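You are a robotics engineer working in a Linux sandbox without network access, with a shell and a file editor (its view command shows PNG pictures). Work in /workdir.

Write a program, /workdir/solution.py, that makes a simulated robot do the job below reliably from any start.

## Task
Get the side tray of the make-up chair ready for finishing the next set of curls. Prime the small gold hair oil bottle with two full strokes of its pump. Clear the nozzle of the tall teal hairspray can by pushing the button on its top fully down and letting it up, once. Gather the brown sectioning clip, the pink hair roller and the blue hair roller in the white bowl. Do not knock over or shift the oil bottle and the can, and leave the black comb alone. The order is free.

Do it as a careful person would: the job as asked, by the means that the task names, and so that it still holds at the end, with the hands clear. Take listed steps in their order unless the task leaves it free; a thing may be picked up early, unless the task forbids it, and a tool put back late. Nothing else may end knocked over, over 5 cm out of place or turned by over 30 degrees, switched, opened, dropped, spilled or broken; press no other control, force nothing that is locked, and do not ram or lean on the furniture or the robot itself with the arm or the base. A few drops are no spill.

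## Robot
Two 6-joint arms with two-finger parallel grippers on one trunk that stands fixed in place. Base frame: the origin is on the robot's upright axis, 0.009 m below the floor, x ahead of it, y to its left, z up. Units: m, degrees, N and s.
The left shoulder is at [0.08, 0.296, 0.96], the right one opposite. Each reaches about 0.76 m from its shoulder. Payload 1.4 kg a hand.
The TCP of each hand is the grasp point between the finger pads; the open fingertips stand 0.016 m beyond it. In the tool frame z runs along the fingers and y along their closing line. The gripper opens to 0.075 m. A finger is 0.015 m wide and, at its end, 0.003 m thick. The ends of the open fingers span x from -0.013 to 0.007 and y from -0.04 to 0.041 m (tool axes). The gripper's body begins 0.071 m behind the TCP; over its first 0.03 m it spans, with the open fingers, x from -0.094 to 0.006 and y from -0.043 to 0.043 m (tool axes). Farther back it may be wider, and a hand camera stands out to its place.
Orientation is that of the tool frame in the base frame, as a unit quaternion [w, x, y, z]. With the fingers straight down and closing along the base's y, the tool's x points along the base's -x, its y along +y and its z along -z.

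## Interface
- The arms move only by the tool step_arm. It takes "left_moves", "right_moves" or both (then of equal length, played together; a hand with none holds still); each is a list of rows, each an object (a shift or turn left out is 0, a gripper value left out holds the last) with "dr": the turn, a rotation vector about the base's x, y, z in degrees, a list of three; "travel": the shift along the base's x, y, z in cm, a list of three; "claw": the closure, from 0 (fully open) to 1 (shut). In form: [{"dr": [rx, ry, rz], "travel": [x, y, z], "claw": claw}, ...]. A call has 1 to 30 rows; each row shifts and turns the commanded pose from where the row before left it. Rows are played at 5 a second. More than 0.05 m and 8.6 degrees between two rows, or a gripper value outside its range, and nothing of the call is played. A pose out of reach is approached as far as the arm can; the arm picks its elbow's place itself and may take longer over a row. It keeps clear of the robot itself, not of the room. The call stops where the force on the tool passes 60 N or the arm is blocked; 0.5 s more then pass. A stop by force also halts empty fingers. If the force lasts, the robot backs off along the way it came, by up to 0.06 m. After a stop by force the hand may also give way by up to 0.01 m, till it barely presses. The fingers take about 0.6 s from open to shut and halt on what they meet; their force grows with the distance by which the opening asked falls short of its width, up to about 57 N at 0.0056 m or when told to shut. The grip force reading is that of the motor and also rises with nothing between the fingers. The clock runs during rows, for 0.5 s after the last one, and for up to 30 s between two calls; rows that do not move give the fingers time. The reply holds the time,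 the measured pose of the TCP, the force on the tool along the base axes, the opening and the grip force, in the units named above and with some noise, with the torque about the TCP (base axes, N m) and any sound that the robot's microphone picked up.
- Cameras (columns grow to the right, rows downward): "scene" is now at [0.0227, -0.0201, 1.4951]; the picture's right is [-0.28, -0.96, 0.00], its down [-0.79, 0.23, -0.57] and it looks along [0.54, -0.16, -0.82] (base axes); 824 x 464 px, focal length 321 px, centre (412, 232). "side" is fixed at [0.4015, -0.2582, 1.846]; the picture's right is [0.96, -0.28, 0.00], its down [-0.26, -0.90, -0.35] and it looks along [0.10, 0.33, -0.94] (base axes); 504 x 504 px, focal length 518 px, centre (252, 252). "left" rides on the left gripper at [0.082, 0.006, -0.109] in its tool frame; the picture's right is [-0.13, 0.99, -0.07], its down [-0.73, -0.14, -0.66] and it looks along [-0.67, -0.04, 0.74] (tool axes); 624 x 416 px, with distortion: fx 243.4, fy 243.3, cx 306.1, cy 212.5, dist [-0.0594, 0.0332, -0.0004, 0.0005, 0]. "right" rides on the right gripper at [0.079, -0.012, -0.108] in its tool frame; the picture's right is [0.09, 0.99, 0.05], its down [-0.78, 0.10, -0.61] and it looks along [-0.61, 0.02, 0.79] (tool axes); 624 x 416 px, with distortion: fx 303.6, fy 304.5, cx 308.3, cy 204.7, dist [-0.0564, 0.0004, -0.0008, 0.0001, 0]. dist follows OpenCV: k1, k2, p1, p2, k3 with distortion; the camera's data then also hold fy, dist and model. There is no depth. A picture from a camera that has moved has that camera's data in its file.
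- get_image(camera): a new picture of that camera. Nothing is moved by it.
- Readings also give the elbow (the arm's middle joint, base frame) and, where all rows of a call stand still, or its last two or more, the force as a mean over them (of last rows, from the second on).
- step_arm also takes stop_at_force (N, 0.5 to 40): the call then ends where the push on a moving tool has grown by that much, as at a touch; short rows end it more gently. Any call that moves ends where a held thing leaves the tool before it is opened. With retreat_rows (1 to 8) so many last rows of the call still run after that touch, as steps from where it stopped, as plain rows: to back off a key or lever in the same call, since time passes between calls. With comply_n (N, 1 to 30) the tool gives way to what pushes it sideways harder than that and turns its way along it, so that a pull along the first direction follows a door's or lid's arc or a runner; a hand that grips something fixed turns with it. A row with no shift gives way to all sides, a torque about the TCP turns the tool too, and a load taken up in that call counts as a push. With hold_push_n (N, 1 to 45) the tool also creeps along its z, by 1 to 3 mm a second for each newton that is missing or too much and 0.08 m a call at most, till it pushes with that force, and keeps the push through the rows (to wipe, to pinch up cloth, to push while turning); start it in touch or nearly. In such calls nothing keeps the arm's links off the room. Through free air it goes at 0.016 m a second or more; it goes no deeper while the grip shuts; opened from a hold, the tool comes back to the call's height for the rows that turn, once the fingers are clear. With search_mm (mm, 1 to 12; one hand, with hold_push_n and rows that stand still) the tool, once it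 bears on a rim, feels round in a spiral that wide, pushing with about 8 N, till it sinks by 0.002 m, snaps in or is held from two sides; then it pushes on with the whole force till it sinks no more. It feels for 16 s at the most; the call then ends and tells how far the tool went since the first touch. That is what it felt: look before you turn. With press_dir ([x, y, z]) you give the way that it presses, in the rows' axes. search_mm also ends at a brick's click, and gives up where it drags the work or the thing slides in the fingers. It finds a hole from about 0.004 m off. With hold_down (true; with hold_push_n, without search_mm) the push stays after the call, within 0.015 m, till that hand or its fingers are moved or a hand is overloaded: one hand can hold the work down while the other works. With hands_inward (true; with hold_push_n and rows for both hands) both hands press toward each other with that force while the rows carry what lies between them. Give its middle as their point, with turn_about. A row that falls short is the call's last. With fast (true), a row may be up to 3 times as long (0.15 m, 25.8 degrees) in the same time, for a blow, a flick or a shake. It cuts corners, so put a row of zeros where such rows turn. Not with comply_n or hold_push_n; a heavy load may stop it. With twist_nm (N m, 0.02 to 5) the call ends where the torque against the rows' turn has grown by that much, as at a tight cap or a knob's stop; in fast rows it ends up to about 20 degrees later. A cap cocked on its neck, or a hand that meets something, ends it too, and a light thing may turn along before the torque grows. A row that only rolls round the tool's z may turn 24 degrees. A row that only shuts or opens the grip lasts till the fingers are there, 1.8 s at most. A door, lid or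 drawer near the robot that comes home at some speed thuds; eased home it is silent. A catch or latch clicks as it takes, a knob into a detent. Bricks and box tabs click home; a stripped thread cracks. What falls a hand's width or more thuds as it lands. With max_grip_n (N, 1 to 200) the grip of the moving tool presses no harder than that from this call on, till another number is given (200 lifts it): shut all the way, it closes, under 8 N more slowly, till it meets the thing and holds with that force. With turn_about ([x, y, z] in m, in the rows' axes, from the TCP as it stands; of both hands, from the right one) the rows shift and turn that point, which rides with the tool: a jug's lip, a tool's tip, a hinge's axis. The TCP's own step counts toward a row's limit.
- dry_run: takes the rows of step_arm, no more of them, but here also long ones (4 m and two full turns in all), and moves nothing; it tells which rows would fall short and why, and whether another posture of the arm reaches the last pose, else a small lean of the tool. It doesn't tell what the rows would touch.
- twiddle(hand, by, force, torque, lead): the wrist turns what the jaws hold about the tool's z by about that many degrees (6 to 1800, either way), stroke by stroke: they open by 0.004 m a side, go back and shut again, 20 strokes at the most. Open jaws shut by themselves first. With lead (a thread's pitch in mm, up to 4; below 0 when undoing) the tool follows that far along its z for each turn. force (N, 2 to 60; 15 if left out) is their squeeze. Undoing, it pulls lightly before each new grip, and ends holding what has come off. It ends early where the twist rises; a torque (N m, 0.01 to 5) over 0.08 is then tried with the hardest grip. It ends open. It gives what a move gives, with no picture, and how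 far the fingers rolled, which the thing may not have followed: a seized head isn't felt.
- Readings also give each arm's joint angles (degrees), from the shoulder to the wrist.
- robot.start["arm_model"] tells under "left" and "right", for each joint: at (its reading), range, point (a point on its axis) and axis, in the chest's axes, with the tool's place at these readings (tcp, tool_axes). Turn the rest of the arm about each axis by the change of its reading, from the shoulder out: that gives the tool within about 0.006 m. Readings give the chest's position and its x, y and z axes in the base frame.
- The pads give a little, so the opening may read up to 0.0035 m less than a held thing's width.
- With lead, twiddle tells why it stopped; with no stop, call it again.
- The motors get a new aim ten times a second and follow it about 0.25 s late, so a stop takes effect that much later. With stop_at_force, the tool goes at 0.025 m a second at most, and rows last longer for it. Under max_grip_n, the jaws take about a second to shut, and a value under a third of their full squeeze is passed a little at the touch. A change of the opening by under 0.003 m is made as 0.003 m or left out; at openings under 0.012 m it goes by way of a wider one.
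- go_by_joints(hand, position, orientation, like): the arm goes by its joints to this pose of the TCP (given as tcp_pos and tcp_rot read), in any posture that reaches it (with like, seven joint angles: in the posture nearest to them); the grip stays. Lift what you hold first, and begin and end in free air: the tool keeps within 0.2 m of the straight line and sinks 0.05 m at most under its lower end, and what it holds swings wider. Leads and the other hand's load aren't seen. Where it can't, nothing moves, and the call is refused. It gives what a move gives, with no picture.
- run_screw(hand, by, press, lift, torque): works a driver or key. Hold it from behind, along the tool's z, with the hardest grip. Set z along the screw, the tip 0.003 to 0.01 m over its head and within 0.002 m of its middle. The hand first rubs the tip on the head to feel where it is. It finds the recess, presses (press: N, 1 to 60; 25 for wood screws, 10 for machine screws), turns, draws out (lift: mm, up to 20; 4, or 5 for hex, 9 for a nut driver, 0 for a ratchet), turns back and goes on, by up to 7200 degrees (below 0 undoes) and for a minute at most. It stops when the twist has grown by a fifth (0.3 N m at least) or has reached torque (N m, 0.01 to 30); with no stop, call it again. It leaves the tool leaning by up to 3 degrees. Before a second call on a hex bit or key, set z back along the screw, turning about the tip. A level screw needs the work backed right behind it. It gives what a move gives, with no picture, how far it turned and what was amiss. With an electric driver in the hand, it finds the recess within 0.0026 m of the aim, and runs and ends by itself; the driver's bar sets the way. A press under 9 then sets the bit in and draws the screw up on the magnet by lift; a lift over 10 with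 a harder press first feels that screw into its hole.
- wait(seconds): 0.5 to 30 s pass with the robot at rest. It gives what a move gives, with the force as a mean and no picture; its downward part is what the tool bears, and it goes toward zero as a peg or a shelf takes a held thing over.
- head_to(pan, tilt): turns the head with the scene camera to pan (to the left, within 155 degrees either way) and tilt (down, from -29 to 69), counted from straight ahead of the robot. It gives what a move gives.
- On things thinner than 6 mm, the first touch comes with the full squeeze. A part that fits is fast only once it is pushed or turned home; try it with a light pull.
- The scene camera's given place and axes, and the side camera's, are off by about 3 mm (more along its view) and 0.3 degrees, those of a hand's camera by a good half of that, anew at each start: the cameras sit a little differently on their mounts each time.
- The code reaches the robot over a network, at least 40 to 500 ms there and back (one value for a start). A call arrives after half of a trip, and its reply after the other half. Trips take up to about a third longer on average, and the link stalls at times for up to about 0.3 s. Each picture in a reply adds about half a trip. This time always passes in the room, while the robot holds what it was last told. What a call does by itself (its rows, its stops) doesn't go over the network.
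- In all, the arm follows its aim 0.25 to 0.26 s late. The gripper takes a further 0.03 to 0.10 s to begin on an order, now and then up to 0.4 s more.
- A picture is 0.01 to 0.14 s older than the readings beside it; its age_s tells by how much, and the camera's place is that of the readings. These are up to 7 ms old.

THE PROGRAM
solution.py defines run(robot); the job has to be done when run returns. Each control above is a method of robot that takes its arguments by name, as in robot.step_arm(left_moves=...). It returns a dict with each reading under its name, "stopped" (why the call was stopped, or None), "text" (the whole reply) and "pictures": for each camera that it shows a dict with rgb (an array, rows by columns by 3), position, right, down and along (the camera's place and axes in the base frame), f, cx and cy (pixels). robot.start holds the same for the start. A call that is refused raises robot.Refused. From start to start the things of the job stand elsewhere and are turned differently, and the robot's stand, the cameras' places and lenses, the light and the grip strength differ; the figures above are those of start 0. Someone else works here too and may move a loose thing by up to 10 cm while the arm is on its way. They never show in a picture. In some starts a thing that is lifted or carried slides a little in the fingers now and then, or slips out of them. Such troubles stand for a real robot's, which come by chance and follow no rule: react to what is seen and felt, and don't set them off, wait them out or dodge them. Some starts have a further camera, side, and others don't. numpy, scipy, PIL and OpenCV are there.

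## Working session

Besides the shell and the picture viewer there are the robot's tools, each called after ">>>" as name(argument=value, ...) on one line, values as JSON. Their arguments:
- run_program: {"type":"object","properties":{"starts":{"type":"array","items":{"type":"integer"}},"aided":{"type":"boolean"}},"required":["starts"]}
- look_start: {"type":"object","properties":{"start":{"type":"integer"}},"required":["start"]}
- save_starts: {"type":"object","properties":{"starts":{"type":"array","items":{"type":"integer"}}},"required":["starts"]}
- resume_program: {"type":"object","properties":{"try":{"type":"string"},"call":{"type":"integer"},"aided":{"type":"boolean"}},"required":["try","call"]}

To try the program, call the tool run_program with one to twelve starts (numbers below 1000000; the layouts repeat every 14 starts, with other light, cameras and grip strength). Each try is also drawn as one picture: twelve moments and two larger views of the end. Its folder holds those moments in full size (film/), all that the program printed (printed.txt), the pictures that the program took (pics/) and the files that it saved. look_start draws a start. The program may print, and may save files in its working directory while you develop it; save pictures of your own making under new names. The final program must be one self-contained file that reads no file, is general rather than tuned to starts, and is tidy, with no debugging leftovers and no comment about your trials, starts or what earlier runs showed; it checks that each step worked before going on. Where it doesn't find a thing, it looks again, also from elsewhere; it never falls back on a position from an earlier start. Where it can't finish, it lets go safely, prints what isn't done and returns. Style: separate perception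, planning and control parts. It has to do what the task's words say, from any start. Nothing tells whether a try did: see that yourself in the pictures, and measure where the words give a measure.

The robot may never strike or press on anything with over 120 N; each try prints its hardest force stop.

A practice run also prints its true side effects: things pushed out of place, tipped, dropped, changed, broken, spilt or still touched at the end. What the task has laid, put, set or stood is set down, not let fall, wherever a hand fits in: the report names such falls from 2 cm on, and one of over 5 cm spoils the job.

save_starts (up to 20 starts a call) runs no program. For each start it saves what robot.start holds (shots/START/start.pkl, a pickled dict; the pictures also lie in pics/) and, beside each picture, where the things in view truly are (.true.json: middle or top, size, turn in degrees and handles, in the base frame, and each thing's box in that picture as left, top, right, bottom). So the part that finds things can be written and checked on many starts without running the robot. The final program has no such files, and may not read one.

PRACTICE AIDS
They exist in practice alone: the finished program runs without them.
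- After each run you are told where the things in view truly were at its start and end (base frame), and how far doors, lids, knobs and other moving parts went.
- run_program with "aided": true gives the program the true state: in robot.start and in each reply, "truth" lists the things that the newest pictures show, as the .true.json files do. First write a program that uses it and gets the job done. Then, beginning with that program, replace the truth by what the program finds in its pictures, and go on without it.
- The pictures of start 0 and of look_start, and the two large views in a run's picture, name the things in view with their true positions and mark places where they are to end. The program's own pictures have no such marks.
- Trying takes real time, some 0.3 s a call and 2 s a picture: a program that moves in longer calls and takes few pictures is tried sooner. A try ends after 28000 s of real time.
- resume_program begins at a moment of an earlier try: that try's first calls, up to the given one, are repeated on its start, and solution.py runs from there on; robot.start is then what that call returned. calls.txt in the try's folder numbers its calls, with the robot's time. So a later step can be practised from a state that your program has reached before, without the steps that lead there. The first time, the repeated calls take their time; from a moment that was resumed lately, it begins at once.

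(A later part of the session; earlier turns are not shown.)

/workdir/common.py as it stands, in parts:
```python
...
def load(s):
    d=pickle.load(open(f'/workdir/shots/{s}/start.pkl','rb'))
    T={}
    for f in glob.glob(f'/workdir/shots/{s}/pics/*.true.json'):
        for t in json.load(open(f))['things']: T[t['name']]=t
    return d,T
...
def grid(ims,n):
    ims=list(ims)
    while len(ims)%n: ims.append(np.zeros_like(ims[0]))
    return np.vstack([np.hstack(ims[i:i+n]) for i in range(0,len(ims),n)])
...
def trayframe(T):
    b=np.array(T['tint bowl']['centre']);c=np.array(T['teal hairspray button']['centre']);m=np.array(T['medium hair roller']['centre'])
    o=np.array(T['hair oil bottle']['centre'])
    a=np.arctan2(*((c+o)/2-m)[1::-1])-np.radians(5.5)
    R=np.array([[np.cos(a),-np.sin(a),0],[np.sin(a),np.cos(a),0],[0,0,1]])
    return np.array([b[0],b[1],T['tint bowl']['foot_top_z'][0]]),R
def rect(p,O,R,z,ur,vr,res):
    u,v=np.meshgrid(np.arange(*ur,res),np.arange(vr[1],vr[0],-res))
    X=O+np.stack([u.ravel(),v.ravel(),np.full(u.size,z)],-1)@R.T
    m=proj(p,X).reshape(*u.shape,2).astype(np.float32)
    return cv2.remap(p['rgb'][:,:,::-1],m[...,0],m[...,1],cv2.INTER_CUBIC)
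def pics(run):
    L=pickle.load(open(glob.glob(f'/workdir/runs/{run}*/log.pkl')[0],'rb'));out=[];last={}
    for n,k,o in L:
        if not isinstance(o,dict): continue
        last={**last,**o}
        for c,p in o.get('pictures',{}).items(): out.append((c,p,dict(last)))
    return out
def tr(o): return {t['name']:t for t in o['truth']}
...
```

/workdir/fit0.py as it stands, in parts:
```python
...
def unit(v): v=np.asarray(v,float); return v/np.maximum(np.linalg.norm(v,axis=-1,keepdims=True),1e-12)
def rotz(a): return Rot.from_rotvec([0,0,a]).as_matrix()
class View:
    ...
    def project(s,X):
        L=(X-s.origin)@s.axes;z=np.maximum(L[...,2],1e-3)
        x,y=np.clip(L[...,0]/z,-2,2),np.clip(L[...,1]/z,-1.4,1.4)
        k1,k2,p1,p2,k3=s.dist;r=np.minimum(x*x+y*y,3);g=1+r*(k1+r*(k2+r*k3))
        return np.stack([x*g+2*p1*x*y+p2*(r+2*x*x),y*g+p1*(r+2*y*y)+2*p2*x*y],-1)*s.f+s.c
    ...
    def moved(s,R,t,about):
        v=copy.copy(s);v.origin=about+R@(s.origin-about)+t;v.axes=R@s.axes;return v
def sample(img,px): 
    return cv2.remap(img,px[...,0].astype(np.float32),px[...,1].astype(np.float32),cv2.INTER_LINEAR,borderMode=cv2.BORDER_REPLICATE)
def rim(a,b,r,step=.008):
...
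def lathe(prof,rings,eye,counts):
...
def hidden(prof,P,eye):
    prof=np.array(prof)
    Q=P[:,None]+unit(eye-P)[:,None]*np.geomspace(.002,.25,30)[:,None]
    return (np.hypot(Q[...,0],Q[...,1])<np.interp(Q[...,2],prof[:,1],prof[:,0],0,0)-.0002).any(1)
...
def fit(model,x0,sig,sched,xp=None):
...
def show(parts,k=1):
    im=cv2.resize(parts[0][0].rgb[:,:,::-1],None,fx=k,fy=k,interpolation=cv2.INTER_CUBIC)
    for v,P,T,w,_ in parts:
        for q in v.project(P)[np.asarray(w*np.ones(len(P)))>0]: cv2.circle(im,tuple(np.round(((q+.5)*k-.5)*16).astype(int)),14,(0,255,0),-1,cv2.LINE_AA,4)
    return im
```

View /workdir/v/a.png

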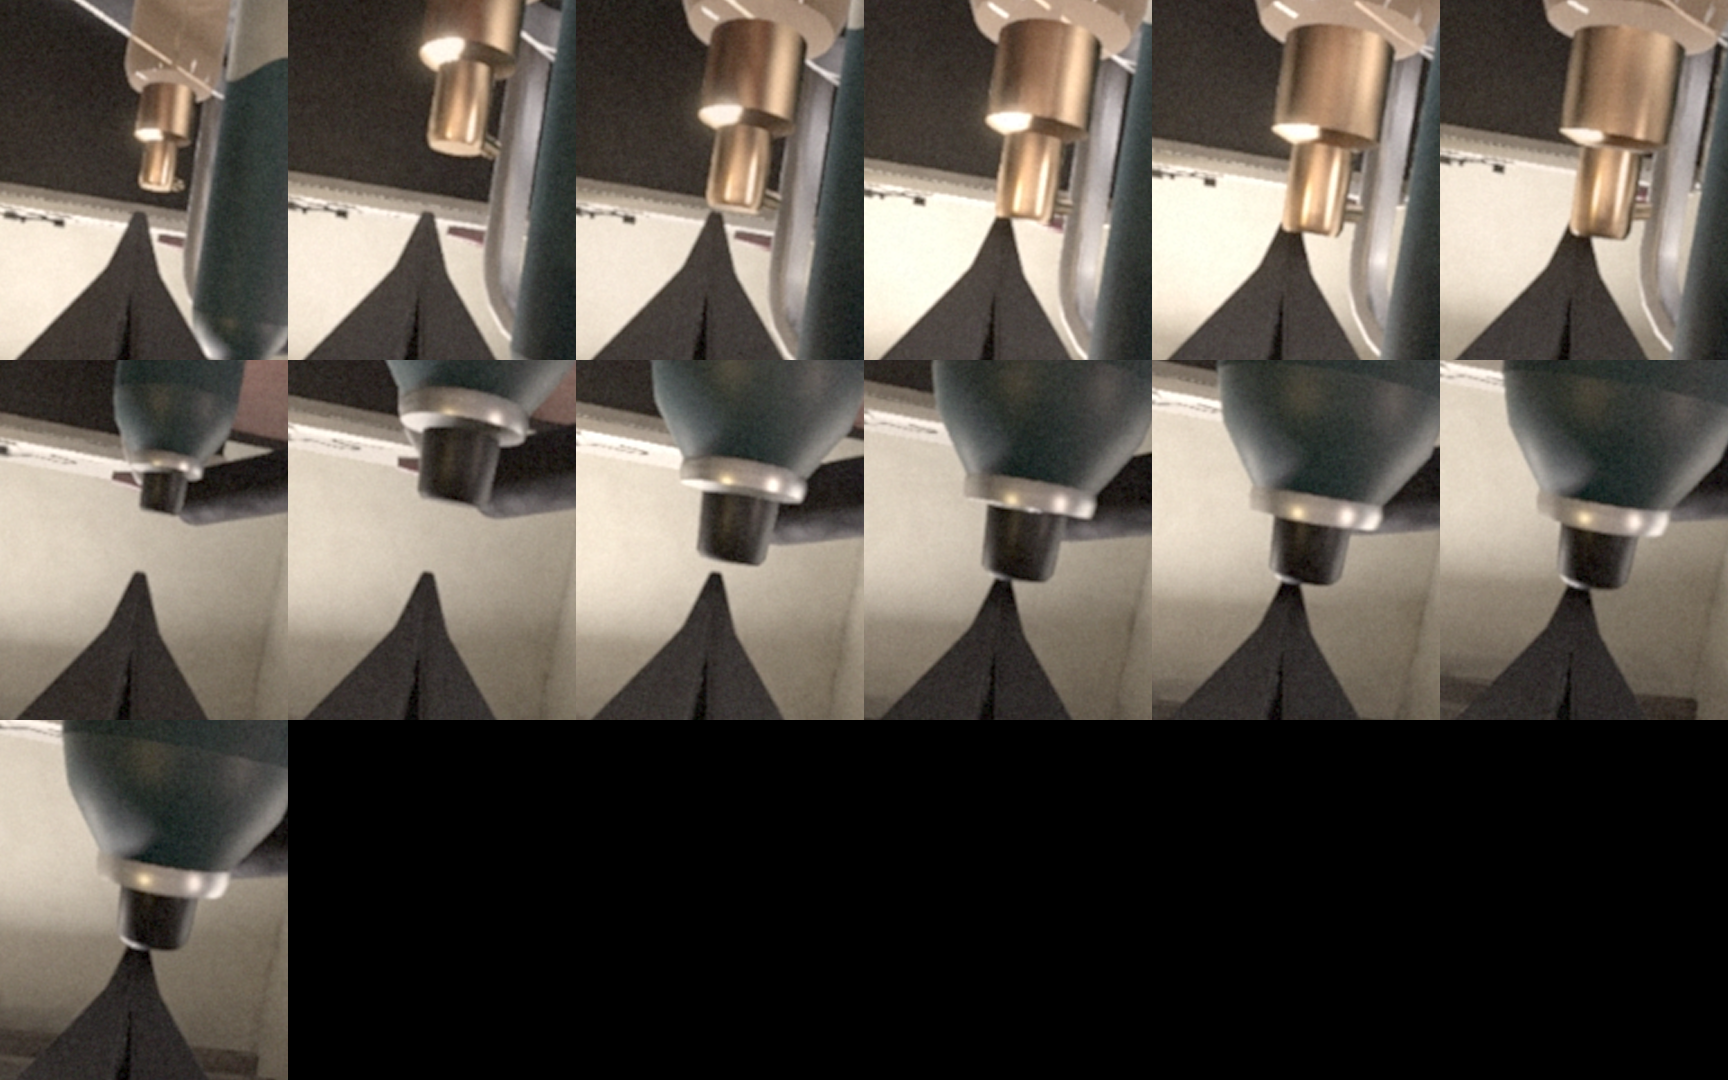

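```bash
cd /workdir; cat > kin0.py <<'E'
import numpy as np
from scipy.spatial.transform import Rotation as Rot
def quat(q): return Rot.from_quat([q[1],q[2],q[3],q[0]]).as_matrix()
class Kin:
    def __init__(s,start,side):
        m=start['arm_model'][side];s.ix=[0,1,3,4,5,6];c=np.array(start['chest position'])
        s.at=np.radians(m['at'])[s.ix];s.pt=np.array(m['point'])[s.ix]+c;s.ax=np.array(m['axis'])[s.ix];s.tcp=np.array(m['tcp'])+c;s.R=Rot.from_matrix(np.array(m['tool_axes']).T).as_matrix()
    def fk(s,q):
        R=np.eye(3);t=np.zeros(3);A=[];P=[]
        for i in range(6):
            A.append(R@s.ax[i]);P.append(R@s.pt[i]+t)
            M=Rot.from_rotvec(s.ax[i]*(q[i]-s.at[i])).as_matrix();t=t+R@(s.pt[i]-M@s.pt[i]);R=R@M
        p=R@s.tcp+t;A=np.array(A);P=np.array(P)
        return p,R@s.R,np.vstack([np.cross(A,p-P).T,A.T])
    def ik(s,p,R,q):
        q=q.copy()
        for _ in range(30):
            pp,RR,J=s.fk(q);q+=np.linalg.solve(J.T@J+1e-6*np.eye(6),J.T@np.r_[p-pp,Rot.from_matrix(R@RR.T).as_rotvec()])
        return q
E
cat > t4.py <<'E'
from common import *
from kin0 import *
import sys
np.set_printoptions(suppress=True,linewidth=200)
D=[];TT=[]
for run in ('002','003'):
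  L=pickle.load(open(glob.glob(f'runs/{run}*/log.pkl')[0],'rb'));K=Kin(L[0][2],'right')
  for i,(n,k,o) in enumerate(L):
    if n=='cmd':
        r=L[i-1][2];q=np.radians(r[k+'_joint angles'])[K.ix];p,R,J=K.fk(q);qc=K.ik(*o,q)
        tau=J.T@np.r_[r[k+'_mean force'],r[k+'_ft_torque']]
        D.append(q-qc);TT.append(tau);t=tr(r)
        if run=='003' and (4<i<46 or i>88 and i<132): print(round(o[0][2],3),((p-r[k+'_tcp_pos'])*1000).round(1),np.degrees(q).round(1),np.degrees(q-qc).round(1),tau.round(2),t['teal hairspray button']['now'])
D=np.array(D);TT=np.array(TT)
for j in range(6): print(j,np.polyfit(D[:,j],TT[:,j],1),np.corrcoef(D[:,j],TT[:,j])[0,1],np.degrees(D[:,j]).min(),np.degrees(D[:,j]).max())
E
python3 t4.py
```

```text
0.946 [ 0.   0.1 -0.2] [ 7.9 25.7 92.3 11.6 89.8 -0.1] [ 0.  -0.9  1.  -0.4  0.3  0.3] [-0.18  0.62  1.94  1.27  0.02  0.05] -0.0
0.931 [ 0.2 -0.1  0.8] [ 7.9 26.8 93.1  9.5 89.8 -0.1] [ 0.  -0.7 -0.4  0.5  0.3  0.3] [-0.33 -1.23 -1.03 -0.42  0.12 -0.05] -0.0
0.926 [-0.2 -0.4  0.2] [ 7.9 27.1 93.9  8.5 89.8 -0.1] [-0.  -0.7 -0.4  0.6  0.3  0.3] [ 0.06 -1.1  -0.83 -0.3  -0.05  0.05] -0.0
0.922 [ 0.3 -0.4  0.6] [ 7.9 27.4 94.4  7.6 89.8 -0.1] [-0.  -0.7 -0.5  0.5  0.3  0.3] [-0.23 -1.28 -1.05 -0.4   0.04  0.07] -0.0
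0.918 [ 0.1 -0.5  0.3] [ 7.9 27.7 95.   6.8 89.8 -0.1] [-0.  -0.6 -0.4  0.5  0.3  0.3] [-0.33 -1.17 -1.01 -0.38  0.1  -0.01] -0.0
0.914 [-0.2 -0.4 -0.1] [ 7.9 28.1 95.4  6.  89.8 -0.1] [-0.  -0.6 -0.5  0.5  0.3  0.3] [-0.22 -1.28 -1.09 -0.45  0.05  0.  ] -0.0
0.91 [-0.1  0.4  0.5] [ 8.  28.2 95.8  4.7 89.8 -0.1] [ 0.1 -0.8 -0.6  0.   0.3  0.3] [-0.45 -1.48 -1.19 -0.47  0.09 -0.  ] -0.0
0.906 [-0.4  0.4 -0.2] [ 8.  28.4 96.3  3.5 89.8 -0.1] [ 0.1 -0.9 -0.5 -0.4  0.3  0.3] [-0.28 -1.51 -1.33 -0.62  0.1   0.03] -0.0
0.902 [-0.1 -0.5  0.1] [ 7.9 28.5 96.7  2.5 89.8 -0.1] [-0.  -1.1 -0.6 -0.6  0.3  0.3] [-0.16 -1.8  -1.57 -0.72  0.03 -0.01] -0.0
0.898 [-0.   0.2 -0.4] [ 7.9 28.7 97.1  1.4 89.8 -0.1] [-0.  -1.3 -0.6 -0.9  0.3  0.3] [-0.21 -1.96 -1.59 -0.72  0.08  0.03] -0.0
0.894 [ 0.2 -0.2  0.1] [ 7.9 29.  97.3  0.4 89.9 -0.1] [-0.  -1.3 -0.9 -1.1  0.4  0.3] [-0.04 -2.11 -1.64 -0.72  0.01  0.02] -0.0
0.89 [ 0.2 -0.5  0.5] [ 7.9 29.1 97.7 -0.8 89.9 -0.1] [-0.  -1.6 -0.9 -1.5  0.4  0.3] [ 0.01 -2.09 -1.69 -0.79 -0.01  0.04] -0.0
0.886 [0.3 0.3 0.8] [ 8.  29.5 97.8 -1.9 89.9 -0.1] [ 0.1 -1.6 -1.2 -1.8  0.4  0.3] [-0.05 -2.53 -1.86 -0.79 -0.03  0.01] -0.0
0.882 [0.1 0.5 0.8] [ 8.  29.6 98.2 -3.1 89.9 -0.1] [ 0.1 -1.9 -1.2 -2.2  0.4  0.3] [-0.22 -2.55 -1.94 -0.86  0.05 -0.01] -0.0
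0.878 [ 0.2 -0.5  0.3] [ 7.9 30.  98.3 -4.4 89.9 -0.1] [-0.  -1.9 -1.5 -2.8  0.4  0.3] [ 0.02 -2.82 -2.06 -0.87 -0.03  0.04] -0.0
0.874 [ 0.3 -0.4  0.9] [ 7.9 30.2 98.5 -5.6 89.9 -0.1] [-0.  -2.1 -1.6 -3.2  0.4  0.3] [-0.16 -3.17 -2.37 -1.05  0.05  0.01] -0.0
0.882 [ 0.1 -0.4  0.4] [ 7.9 30.2 98.5 -5.5 89.9 -0.1] [-0.  -1.3 -0.9 -4.6  0.4  0.3] [-0.22 -1.57 -1.07 -0.46  0.07  0.01] -0.0
0.995 [ 0.1 -0.2 -0.2] [13.6 25.6 85.7  5.  89.4 -0.1] [-0.1 -1.4 -0.7 -1.6  0.   0.3] [-0.21 -2.08 -1.84 -0.81  0.05 -0.  ] 0.0027
0.991 [ 0.2 -0.4  0.6] [13.6 25.5 86.3  3.8 89.4 -0.1] [-0.1 -1.7 -0.8 -1.9  0.   0.3] [ 0.08 -2.14 -1.83 -0.84 -0.02  0.  ] 0.003
0.987 [ 0.2 -0.4 -0. ] [13.6 25.6 86.9  2.5 89.4 -0.1] [-0.1 -1.7 -0.9 -2.4  0.   0.3] [-0.15 -2.51 -2.09 -0.98  0.03 -0.02] 0.003
0.983 [ 0.1 -0.1  0.4] [13.6 25.6 87.5  1.1 89.4 -0.1] [-0.1 -1.9 -0.9 -3.   0.   0.3] [-0.09 -2.91 -2.61 -1.24  0.02  0.01] 0.003
0.979 [-0.1 -0.3 -0. ] [13.6 25.6 88.   0.2 89.4 -0.1] [-0.1 -2.1 -1.1 -3.   0.   0.3] [-0.01 -2.58 -2.01 -0.91 -0.03  0.04] 0.003
0.975 [ 0.2 -0.1  0.2] [13.6 25.7 88.5 -1.2 89.4 -0.1] [-0.1 -2.2 -1.2 -3.6  0.   0.3] [-0.13 -2.72 -1.77 -0.71  0.01  0.  ] 0.003
0.971 [-0.  -0.  -0.4] [13.6 25.9 88.9 -2.4 89.4 -0.1] [-0.1 -2.2 -1.4 -4.   0.   0.3] [ 0.22 -3.02 -2.43 -1.13 -0.09  0.03] 0.003
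0.967 [ 0.2 -0.2 -0.1] [13.6 25.9 89.6 -3.9 89.4 -0.1] [-0.1 -2.5 -1.3 -4.7  0.   0.3] [-0.25 -3.26 -2.62 -1.2   0.06 -0.01] 0.003
0.975 [-0.1 -0.1 -0.4] [13.6 25.9 89.2 -3.  89.4 -0.1] [-0.1 -2.  -0.5 -5.4  0.   0.3] [-0.04 -1.74 -0.35 -0.    0.01  0.01] 0.003
0.983 [ 0.  -0.2 -0.3] [13.6 25.9 88.1 -0.8 89.4 -0.1] [-0.1 -1.6 -0.3 -4.9  0.   0.3] [-0.17 -1.12 -0.21  0.01  0.03 -0.01] 0.003
0.991 [-0.1 -0.4 -0.4] [13.6 25.9 86.9  1.8 89.4 -0.1] [-0.1 -1.3 -0.2 -3.9  0.   0.3] [-0.16 -0.53  0.53  0.44  0.03 -0.  ] 0.003
0.999 [ 0.1 -0.   0.5] [13.6 25.9 85.7  4.1 89.4 -0.1] [-0.1 -0.9 -0.  -3.3  0.   0.3] [-0.17 -0.    0.74  0.49  0.02  0.02] 0.003
1.007 [ 0.  -0.2  0.5] [13.6 25.9 84.4  6.6 89.4 -0.1] [-0.1 -0.7  0.1 -2.6  0.   0.3] [-0.14  0.24  1.09  0.72  0.03  0.  ] 0.002
1.015 [0.2 0.1 0.8] [13.6 25.9 83.1  8.8 89.4 -0.1] [-0.1 -0.5  0.4 -2.1  0.   0.3] [ 0.16  0.62  1.33  0.82 -0.04  0.02] -0.0
1.023 [-0.1  0.2  0.6] [13.6 25.9 81.7 11.6 89.4 -0.1] [-0.1 -0.3  0.6 -1.   0.   0.3] [ 0.03  0.84  1.37  0.78 -0.01  0.03] -0.0
1.031 [ 0.2 -0.2  0.1] [13.6 26.  80.2 13.7 89.4 -0.1] [-0.1 -0.2  0.8 -0.7  0.   0.3] [ 0.05  1.35  1.82  1.03 -0.02  0.04] -0.0
1.039 [ 0.  -0.1  0.1] [13.6 26.  78.4 15.5 89.4 -0.1] [-0.1 -0.1  0.8 -0.7  0.   0.3] [-0.21  1.15  1.84  1.11  0.06  0.  ] -0.0
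1.051 [ 0.1 -0.3  0.5] [ 13.4   3.8 103.   12.9  89.3  -0.2] [-0.   0.5 -0.8 -0.   0.1  0.3] [-0.2  -0.46 -1.55 -1.03  0.08 -0.  ] -0.0
0 [22.00925019 -0.07896095] 0.2190436996755322 -0.2673308556470484 0.28485032709207264
1 [69.34834248  0.17236628] 0.7473669706087285 -2.4635466628076 0.9207479093485998
2 [125.03390016   0.19428054] 0.8803553961216856 -1.6095705849348634 0.9503986552703184
3 [5.55744619 0.00483014] 0.17381955865558427 -5.398350818892242 0.9233210706304398
4 [3.7254277  0.01159328] 0.1760572826774006 -0.1552603428609455 0.5070359685694446
5 [ 2.33642551 -0.00039846] 0.12152484631427836 -0.32469886357001615 0.6404086923782744
```

```bash
cd /workdir; cat > t5.py <<'E'
from common import *
from fit0 import *
from kin0 import *
np.set_printoptions(suppress=True,linewidth=200)
P=pics('002');T=tr(P[0][2]);O,R=trayframe(T);K=Kin(P[0][2],'right')
P=[x for x in P if x[0]=='right'][:10]+[x for x in pics('003')[4:] if x[0]=='right'][:4]
CAN=[(.0274,0),(.0274,.2),(.0264,.207),(.0214,.215),(.0155,.2214),(.017,.2215),(.017,.227),(.0095,.2271),(.0085,.2455)]
BOT=[(.023,0),(.0206,.0905),(.0136,.094),(.0136,.116),(.0079,.1161),(.0077,.140)]
cb=np.array(T['teal hairspray button']['handles'][0][:2]+[O[2]]);bb=np.array(T['oil pump']['handles'][0][:2]+[O[2]])
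vs=[View(p[1]) for p in P];tcp=[np.array(p[2]['right_tcp_pos']) for p in P]
def fmask(i):
    v=vs[i];o=P[i][2];Rt=quat(o['right_tcp_rot']);g=o['right_grip_width']/2;m=np.zeros(v.rgb.shape[:2],np.uint8)
    for s in (1,-1):
        pts=np.array([(.005,g-.001,.018),(.005,g+.004,.018),(-.01,g-.001,.016),(-.06,g-.001,-.055),(-.01,g+.032,-.06),(-.06,g+.032,-.055),(-.0,g+.032,-.075)])*[1,s,1]
        cv2.fillConvexPoly(m,cv2.convexHull(v.project(tcp[i]+pts@Rt.T).astype(np.int32)),1)
    pts=np.array([(x,y,z) for x in (-.05,.002) for y in (-.055,.055) for z in (-.058,-.12)])
    cv2.fillConvexPoly(m,cv2.convexHull(v.project(tcp[i]+pts@Rt.T).astype(np.int32)),1)
    return m
FM=[fmask(i) for i in range(len(P))]
s0=np.array([.2435,.1298,.031,-.0014,.026,.026,.0368, .036,.051,.060,.065,.0665,0,0,0])
def one(i,e,s):
    v=vs[i].moved(Rot.from_rotvec(e[:3]).as_matrix(),e[3:],tcp[i]);out=[]
    BOWL=list(zip(s[7:12],(0,.015,.03,.045,.06)));O2=O+s[12:15]
    p,t,w=lathe(CAN,[(0,16),(6,16),(8,16)],v.origin-cb,[16,2,2,2,0,2,0,5]);out.append([v,p+cb,t,w&~hidden(BOWL,p+cb-O,v.origin-O),False])
    p,t,w=lathe(BOT,[(0,16),(1,16),(2,16),(3,24),(5,20)],v.origin-bb,[10,0,6,0,6]);out.append([v,p+bb,t,w,False])
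    p,t,w=lathe(BOWL,[(0,20),(4,48)],v.origin-O2,[4,4,4,4]);out.append([v,p+O2,t,w*.5,False])
    p,t=rim(*s[:3]);M=R@rotz(s[6]);p=O+R@s[3:6]+p@M.T;out.append([v,p,t@M.T,1.*~(hidden(CAN,p-cb,v.origin-cb)|hidden(BOWL,p-O,v.origin-O)),True])
    for n,r in (('small hair roller',.0125),('medium hair roller',.0165)):
        M=rotz(np.radians(T[n]['yaw']))@Rot.from_rotvec([0,np.pi/2,0]).as_matrix();c=np.array(T[n]['centre'])
        p,t,w=lathe([(r,-.0315),(r,.0315)],[(0,16),(1,16)],(v.origin-c)@M,[10]);out.append([v,c+p@M.T,t@M.T,w,False])
    for o in out: o[3]=o[3]*(sample(FM[i],vs[i].moved(Rot.from_rotvec(e[:3]).as_matrix(),e[3:],tcp[i]).project(o[1])[None])[0]==0)
    return out
E=[];n=len(P)
for i in range(n):
    best=None
    for e0 in ([0,-.05,0,-.006,.004,.01],[.03,-.04,0,0,.004,.005],[.02,-.04,0,-.004,.0,.008]):
        r=fit(lambda e:one(i,e,s0),e0,[.02]*3+[.005]*3,[8,6,4,3,2,1.5,1])
        if best is None or r[2]>best[2]: best=r
    E.append(best[0])
def model(x): return sum([one(i,x[15+6*i:21+6*i],x[:15]) for i in range(n)],[])
x,sd,q=fit(model,np.r_[s0,np.ravel(E)],[.002]*6+[.003]+[.004]*5+[.001]*3+([.02]*3+[.005]*3)*n,[2,1.5,1,1])
print((x[:15]*1000).round(1),(sd[:15]*1000).round(1),q)
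for i in range(n):
    e=x[15+6*i:21+6*i];q=np.radians(P[i][2]['right_joint angles'])[K.ix];p,Rt,J=K.fk(q)
    print(i,np.degrees(e[:3]).round(1),(e[3:]*1000).round(1),'tool',np.degrees(e[:3]@Rt).round(1),(e[3:]@Rt*1000).round(1),'q',np.degrees(q).round(),'dq',np.degrees(np.linalg.solve(J,np.r_[e[3:],e[:3]])).round(1))
m=model(x);ims=[]
for i in range(6):
    im=show(m[6*i:6*i+6],1);cv2.drawContours(im,cv2.findContours(FM[i],0,1)[0],-1,(0,0,255));ims.append(im)
cv2.imwrite('v/a.png',grid(ims,3))
E
time python3 t5.py
```

```text
[245.5 130.   30.9  -1.9  28.   23.3  35.5  36.   55.9  63.   65.9  68.3  -1.4   0.9  -0.9] [0.4 0.4 0.9 0.3 0.4 0.4 1.3 4.  0.5 0.3 0.3 0.1 0.3 0.2 0.3] 0.6313300797700674
0 [-0.8 -2.9  0.2] [-0.4  0.   2.1] tool [ 0.8 -2.9 -0.2] [ 0.4  0.  -2.1] q [-0. 27. 94. 61. 90. -0.] dq [ 0.4 -2.9  3.3 -3.2  0.8  0.2]
1 [ 0.5 -3.2 -0.1] [-2.7  9.8  1. ] tool [ 1.5 -2.8 -0.1] [-3.8  9.4 -0.3] q [37. 32. 71. 66. 90.  0.] dq [ 1.9 -2.1  3.1 -3.8  1.9  1.7]
2 [ 0.6 -3.3  0.1] [-2.   9.4 -2.1] tool [ 1.5 -3.  -0.1] [-4.   8.7  2.1] q [37. 44. 68. 68. 90.  0.] dq [ 1.7 -2.3  3.9 -4.6  1.5  1.6]
3 [ 0.3 -3.6  0.3] [-1.   7.8 -2.4] tool [-1.1 -3.5 -0.3] [2.6 7.4 2.3] q [33. 43. 76. 62. 90. 45.] dq [ 1.6 -2.4  4.1 -4.9  1.7  1.3]
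4 [ 1.1 -2.5  0.4] [-2.2  8.1 -0.2] tool [ 0.7 -2.6 -0.6] [-3.6  7.5  1.1] q [42. 56. 44. 64. 90.  0.] dq [ 1.1 -3.1  6.  -5.5  1.   0.4]
5 [ 1.  -2.7 -0.1] [-6.8  7.8  1.7] tool [ 2.8 -0.4 -0.3] [-9.4  4.5 -1.5] q [ 47.  47.  73.  41.  91. -56.] dq [ 1.7 -2.2  4.3 -4.6  1.8  1.3]
6 [ 0.3 -2.2  0. ] [-0.8 12.   0. ] tool [ 1.2 -1.8 -0.4] [-7.1  9.3  2.5] q [43. 51. 42. 67. 90. -0.] dq [ 1.5 -0.1  0.5 -2.2  1.7  1. ]
7 [-0.5 -3.  -0.6] [-6.4  4.5 11.9] tool [ 1.1 -2.9 -0.2] [ -4.3   5.4 -12.5] q [  9.   1. 113.  21.  90.   0.] dq [ 1.6 -3.6  2.5 -1.8  2.2  0.9]
8 [-0.4 -2.9 -0.3] [-5.8  3.7 11.8] tool [ 0.8 -2.8 -0.4] [ -5.6   4.6 -11.6] q [  9.  15. 104.  11.  90.   0.] dq [ 1.1 -3.2  3.1 -2.6  1.6  0.3]
9 [-0.6 -2.8 -0.5] [-6.1  4.4 12. ] tool [ 1.  -2.7 -0.4] [ -5.8   5.3 -11.8] q [ 9. 24. 93. 13. 90.  0.] dq [ 1.1 -3.3  3.6 -3.1  1.9  0.3]
10 [-0.5 -3.  -0.9] [-6.9  2.1 12.1] tool [ 1.3 -2.9 -0.1] [ -4.9   3.1 -12.9] q [  8.   5. 119.   6.  90.  -0.] dq [ 1.2 -3.7  3.1 -2.2  2.1  0.6]
11 [-0.5 -2.8 -0.7] [-5.4  1.8 11.7] tool [ 1.1 -2.7 -0.2] [ -5.8   2.6 -11.4] q [ 8. 27. 93. 10. 90. -0.] dq [ 0.8 -3.2  3.8 -3.2  1.7  0.2]
12 [-0.5 -2.7 -1. ] [-5.9  1.6 12.1] tool [ 1.3 -2.6 -0.1] [ -5.8   2.4 -12. ] q [ 8. 28. 95.  6. 90. -0.] dq [ 0.8 -3.3  3.8 -3.2  1.9  0.4]
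13 [-0.3 -2.9 -0.5] [-5.6  1.4 12.4] tool [ 0.8 -2.8 -0.3] [ -6.6   2.2 -11.8] q [ 8. 29. 97.  1. 90. -0.] dq [ 0.6 -3.2  3.9 -3.5  1.3  0.1]
real	0m24.257s
user	0m24.845s
sys	0m0.129s
```

View /workdir/v/a.png

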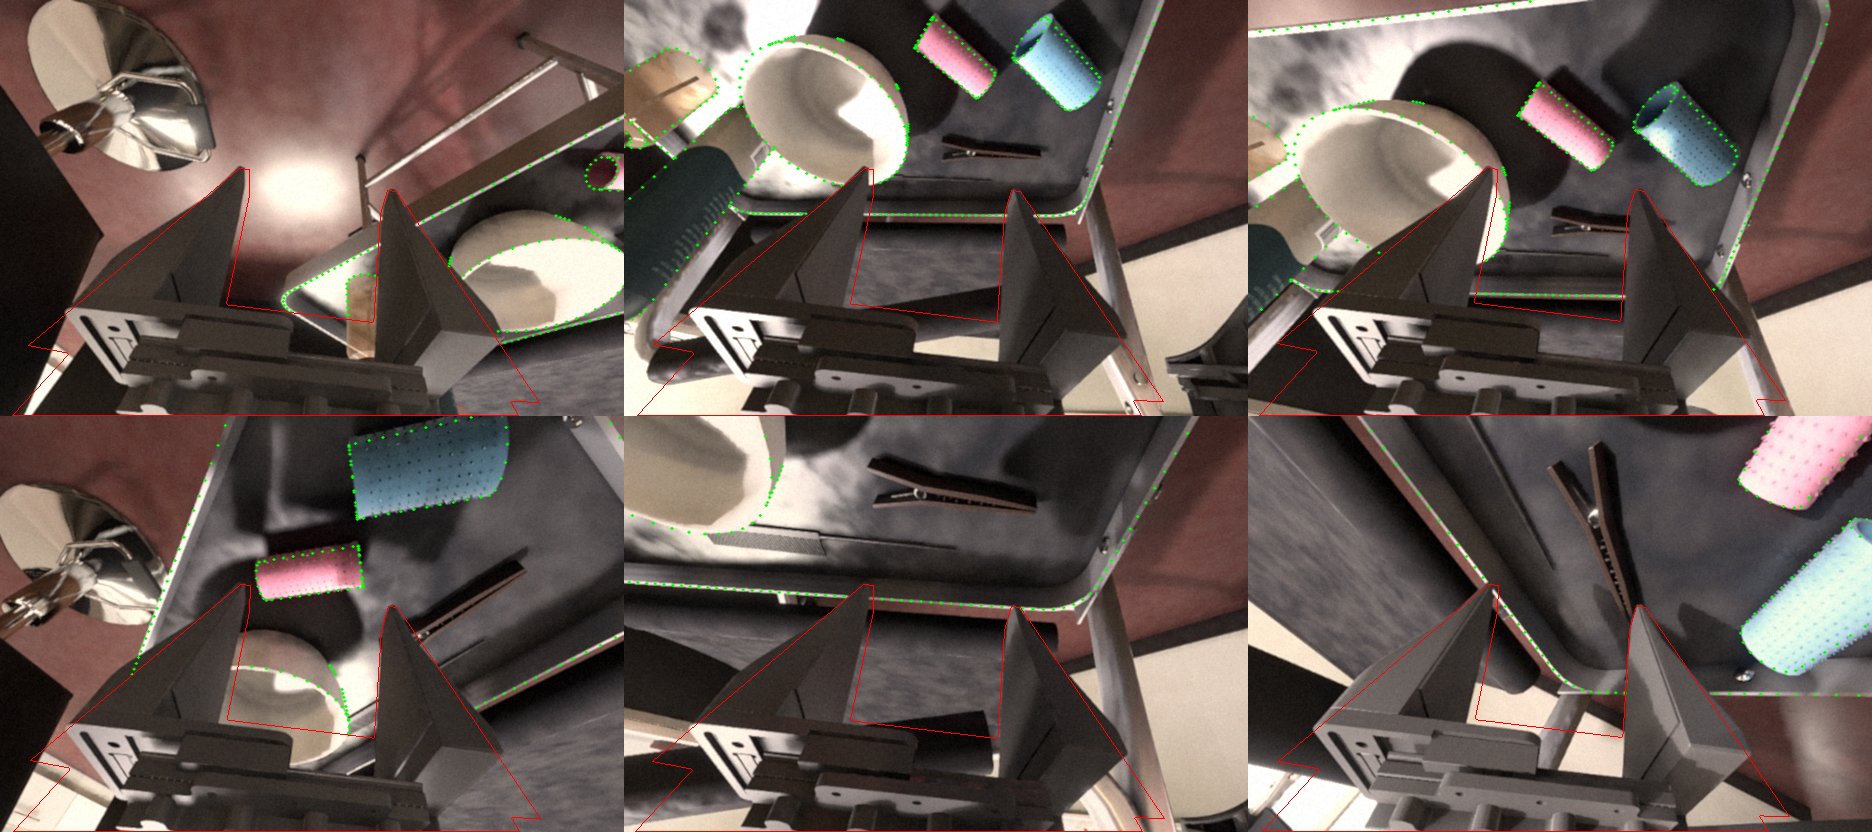

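```bash
cd /workdir; cat >> common.py <<'E'
def traytrue(T):
    O,R=trayframe(T);a=.036
    return O+R@[-.0017,.0275,0],R@np.array([[np.cos(a),-np.sin(a),0],[np.sin(a),np.cos(a),0],[0,0,1]])
E
cat > t6.py <<'E'
from common import *
from fit0 import *
D=[load(s) for s in range(20)]
out=[]
for v0 in (.15,.17):
    acc=[]
    for d,T in D:
        O,R=traytrue(T);R2=np.stack([R[:,0],R[:,2],R[:,1]],1)
        acc.append(rect(d['pictures']['scene'],O,R2,v0,(-.45,.35),(-.1,.55),.0013))
    im=(255*(np.median(acc,0)/255)**.6).astype(np.uint8)
    for u in np.arange(-.4,.31,.1):
        for z in np.arange(0,.51,.1): cv2.circle(im,(int((u+.45)/.0013),int((.55-z)/.0013)),2,(0,255,0),-1)
    out.append(im)
P=pics('002');T=tr(P[0][2]);P=[x for x in P if x[0]=='right']
print(T['sectioning clip'],T['brown clip jaw'])
o2=[]
for i,e in ((5,[1,-2.7,-.1,-6.8,7.8,1.7]),(4,[1.1,-2.5,.4,-2.2,8.1,-.2])):
    v=View(P[i][1]).moved(Rot.from_rotvec(np.radians(e[:3])).as_matrix(),np.array(e[3:])/1000,np.array(P[i][2]['right_tcp_pos']))
    u,w=np.meshgrid((np.arange(616)-308)*.00022,-(np.arange(260)-130)*.00022)
    X=np.array(T['sectioning clip']['centre'])+np.stack([u,w,0*u+.006],-1)@rotz(np.radians(-45)).T
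    im=(255*(sample(v.rgb[:,:,::-1].copy(),v.project(X))/255)**.6).astype(np.uint8)
    for a in np.arange(-.06,.061,.01):
        for b in (-.02,-.01,0,.01,.02): cv2.circle(im,(int(308+a/.00022),int(130-b/.00022)),1,(0,255,0),-1)
    o2.append(im)
cv2.imwrite('v/a.png',np.vstack([grid(out,2),grid(o2,2)]))
E
python3 t6.py
```

```text
{'name': 'sectioning clip', 'centre': [0.437, 0.048, 0.783], 'size': [0.107, 0.014, 0.013], 'yaw': -45.0, 'tilt': 1, 'foot_top_z': [0.776, 0.789]} {'name': 'brown clip jaw', 'centre': [0.43, 0.04, 0.783], 'moves': 'turns', 'axis': [-0.01, -0.01, 1.0], 'pivot': [0.447, 0.029, 0.776], 'now': -0.0, 'shut_open': [0.0, 32.0]}
```

View /workdir/v/a.png

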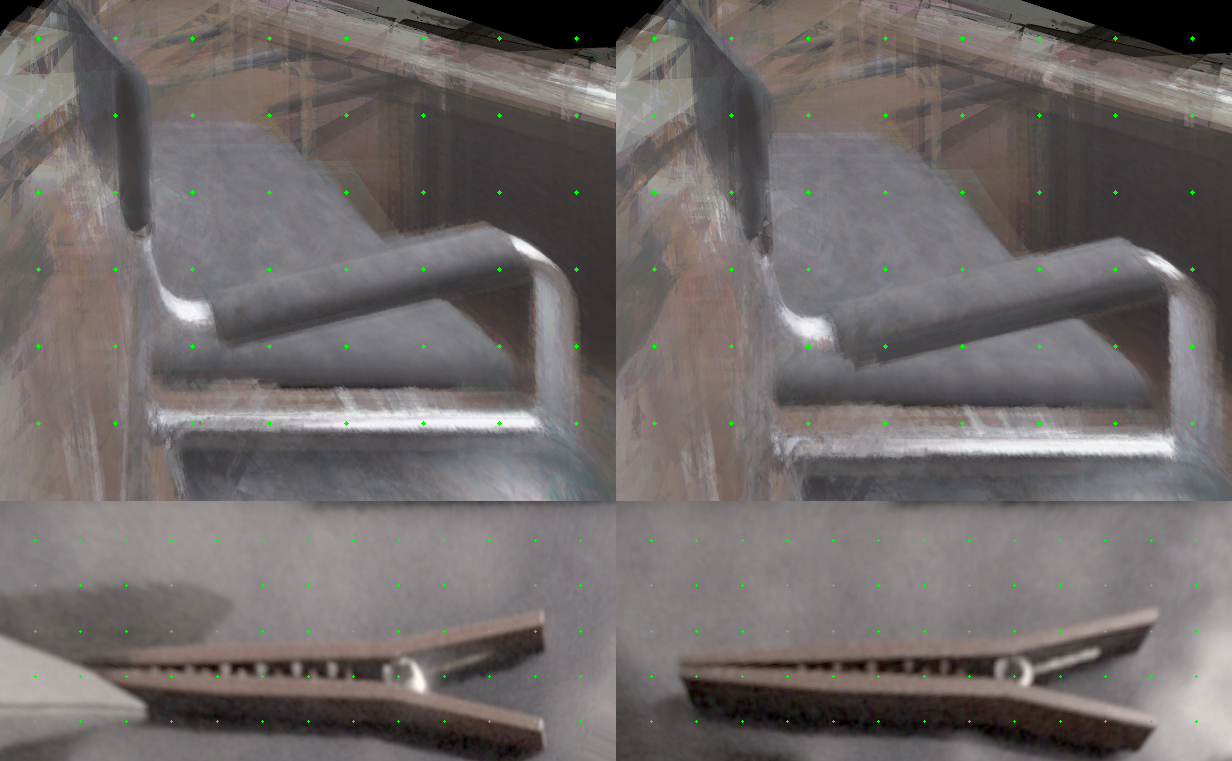

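```bash
cd /workdir; cat > t7.py <<'E'
from common import *
from fit0 import *
np.set_printoptions(suppress=True,linewidth=200)
V=[]
for s in range(20):
    d,T=load(s);O,R=traytrue(T)
    for c in ('scene','side'):
        v=View(d['pictures'][c]);v.origin=(v.origin-O)@R;v.axes=R.T@v.axes;V.append(v)
def cyl(v,a,b,r):
    t=unit(b-a);P=a+(b-a)*np.linspace(.1,.9,12)[:,None];n=unit(np.cross(t,v.origin-a))
    return (v,np.vstack([P+r*n,P-r*n]),np.tile(t,(24,1)),np.ones(24),False)
A=np.array
def one(v,x): return [cyl(v,A([-.165,x[0],x[1]]),A([.205,x[0],x[2]]),x[3]),cyl(v,A([x[4],x[5],.25]),A([x[6],x[5],.45]),x[7]),cyl(v,A([-.165,x[8],x[1]]),A([.205,x[8],x[2]]),x[3]),cyl(v,A([x[9],x[0],0]),A([x[10],x[0],.2]),x[11])]
x,sd,q=fit(lambda x:sum([one(v,x) for v in V],[]),[.15,.13,.228,.028,-.275,.15,-.28,.022,.70,.27,.27,.02],[.02]*12,[6,4,3,2,1.5])
print(x.round(3),sd.round(3),q)
cv2.imwrite('v/a.png',grid([cv2.resize(show(one(V[i],x),1),(504,504)) for i in (1,7,9,19,25,31)],3))
for s in (5,9):
    d,T=load(s);v=View(d['pictures']['scene'])
for s,px in ((5,[(270,197),(600,420)]),(9,[(245,305)]),(0,[(605,292)]),(1,[(565,297)]),(6,[(606,369)]),(8,[(633,397)])):
    v=View(load(s)[0]['pictures']['scene'])
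    for p in px:
        r=v.axes@np.r_[(np.array(p)-v.c)/v.f,1];print(s,v.origin+r*(.893-v.origin[2])/r[2])
E
python3 t7.py
```

```text
[ 0.151  0.134  0.226  0.023 -0.271  0.151 -0.28   0.023  0.71   0.291  0.286  0.   ] [0.    0.001 0.001 0.    0.    0.    0.    0.    0.001 0.001 0.001 0.   ] 0.7138699331203046
5 [0.17368117 0.49506258 0.893     ]
5 [ 0.06056527 -0.32229528  0.893     ]
9 [0.15344281 0.37336809 0.893     ]
0 [ 0.16953678 -0.46917788  0.893     ]
1 [ 0.18693623 -0.45413706  0.893     ]
6 [-0.08020272 -0.4101248   0.893     ]
8 [-0.07886528 -0.41442086  0.893     ]
```

View /workdir/v/a.png

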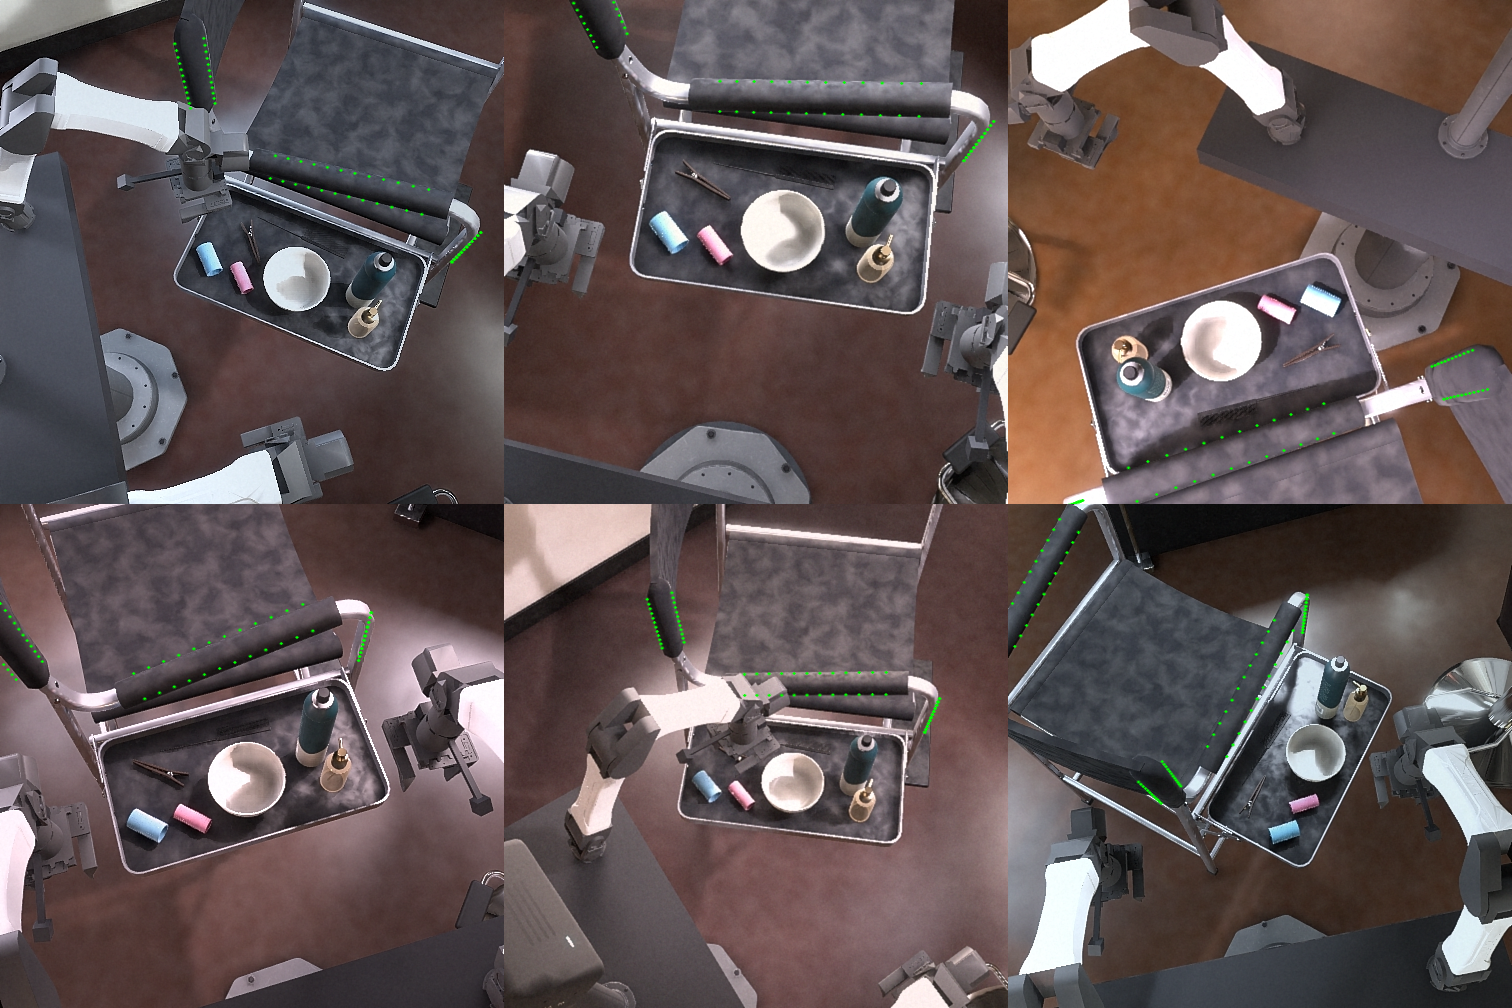

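>>> save_starts(starts=[100,101,102,103,104,105,106,5007,5008,5009,5010,5011,5012,5013,900001,900002,900003,900004,900005,900006])

```text
shots/100: start.pkl, pics/000_scene.true.json, pics/000_right.true.json, pics/000_left.true.json, pics/000_side.true.json
shots/101: start.pkl, pics/000_scene.true.json, pics/000_right.true.json, pics/000_left.true.json, pics/000_side.true.json
shots/102: start.pkl, pics/000_scene.true.json, pics/000_right.true.json, pics/000_left.true.json, pics/000_side.true.json
shots/103: start.pkl, pics/000_scene.true.json, pics/000_right.true.json, pics/000_left.true.json, pics/000_side.true.json
shots/104: start.pkl, pics/000_scene.true.json, pics/000_right.true.json, pics/000_left.true.json, pics/000_side.true.json
shots/105: start.pkl, pics/000_scene.true.json, pics/000_right.true.json, pics/000_left.true.json, pics/000_side.true.json
shots/106: start.pkl, pics/000_scene.true.json, pics/000_right.true.json, pics/000_left.true.json, pics/000_side.true.json
shots/5007: start.pkl, pics/000_scene.true.json, pics/000_right.true.json, pics/000_left.true.json, pics/000_side.true.json
shots/5008: start.pkl, pics/000_scene.true.json, pics/000_right.true.json, pics/000_left.true.json, pics/000_side.true.json
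shots/5009: start.pkl, pics/000_scene.true.json, pics/000_right.true.json, pics/000_left.true.json, pics/000_side.true.json
shots/5010: start.pkl, pics/000_scene.true.json, pics/000_right.true.json, pics/000_left.true.json, pics/000_side.true.json
shots/5011: start.pkl, pics/000_scene.true.json, pics/000_right.true.json, pics/000_left.true.json, pics/000_side.true.json
shots/5012: start.pkl, pics/000_scene.true.json, pics/000_right.true.json, pics/000_left.true.json, pics/000_side.true.json
shots/5013: start.pkl, pics/000_scene.true.json, pics/000_right.true.json, pics/000_left.true.json, pics/000_side.true.json
shots/900001: start.pkl, pics/000_scene.true.json, pics/000_right.true.json, pics/000_left.true.json, pics/000_side.true.json
shots/900002: start.pkl, pics/000_scene.true.json, pics/000_right.true.json, pics/000_left.true.json, pics/000_side.true.json
shots/900003: start.pkl, pics/000_scene.true.json, pics/000_right.true.json, pics/000_left.true.json, pics/000_side.true.json
shots/900004: start.pkl, pics/000_scene.true.json, pics/000_right.true.json, pics/000_left.true.json, pics/000_side.true.json
shots/900005: start.pkl, pics/000_scene.true.json, pics/000_right.true.json, pics/000_left.true.json, pics/000_side.true.json
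shots/900006: start.pkl, pics/000_scene.true.json, pics/000_right.true.json, pics/000_left.true.json, pics/000_side.true.json
```

>>> save_starts(starts=[20,21,22,23,24,25,26,27,28,29,30,31,32,33,34,35,36,37,38,39])

```text
shots/20: start.pkl, pics/000_scene.true.json, pics/000_right.true.json, pics/000_left.true.json, pics/000_side.true.json
shots/21: start.pkl, pics/000_scene.true.json, pics/000_right.true.json, pics/000_left.true.json, pics/000_side.true.json
shots/22: start.pkl, pics/000_scene.true.json, pics/000_right.true.json, pics/000_left.true.json, pics/000_side.true.json
shots/23: start.pkl, pics/000_scene.true.json, pics/000_right.true.json, pics/000_left.true.json, pics/000_side.true.json
shots/24: start.pkl, pics/000_scene.true.json, pics/000_right.true.json, pics/000_left.true.json, pics/000_side.true.json
shots/25: start.pkl, pics/000_scene.true.json, pics/000_right.true.json, pics/000_left.true.json, pics/000_side.true.json
shots/26: start.pkl, pics/000_scene.true.json, pics/000_right.true.json, pics/000_left.true.json, pics/000_side.true.json
shots/27: start.pkl, pics/000_scene.true.json, pics/000_right.true.json, pics/000_left.true.json, pics/000_side.true.json
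shots/28: start.pkl, pics/000_scene.true.json, pics/000_right.true.json, pics/000_left.true.json, pics/000_side.true.json
shots/29: start.pkl, pics/000_scene.true.json, pics/000_right.true.json, pics/000_left.true.json, pics/000_side.true.json
shots/30: start.pkl, pics/000_scene.true.json, pics/000_right.true.json, pics/000_left.true.json, pics/000_side.true.json
shots/31: start.pkl, pics/000_scene.true.json, pics/000_right.true.json, pics/000_left.true.json, pics/000_side.true.json
shots/32: start.pkl, pics/000_scene.true.json, pics/000_right.true.json, pics/000_left.true.json, pics/000_side.true.json
shots/33: start.pkl, pics/000_scene.true.json, pics/000_right.true.json, pics/000_left.true.json, pics/000_side.true.json
shots/34: start.pkl, pics/000_scene.true.json, pics/000_right.true.json, pics/000_left.true.json, pics/000_side.true.json
shots/35: start.pkl, pics/000_scene.true.json, pics/000_right.true.json, pics/000_left.true.json, pics/000_side.true.json
shots/36: start.pkl, pics/000_scene.true.json, pics/000_right.true.json, pics/000_left.true.json, pics/000_side.true.json
shots/37: start.pkl, pics/000_scene.true.json, pics/000_right.true.json, pics/000_left.true.json, pics/000_side.true.json
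shots/38: start.pkl, pics/000_scene.true.json, pics/000_right.true.json, pics/000_left.true.json, pics/000_side.true.json
shots/39: start.pkl, pics/000_scene.true.json, pics/000_right.true.json, pics/000_left.true.json, pics/000_side.true.json
```

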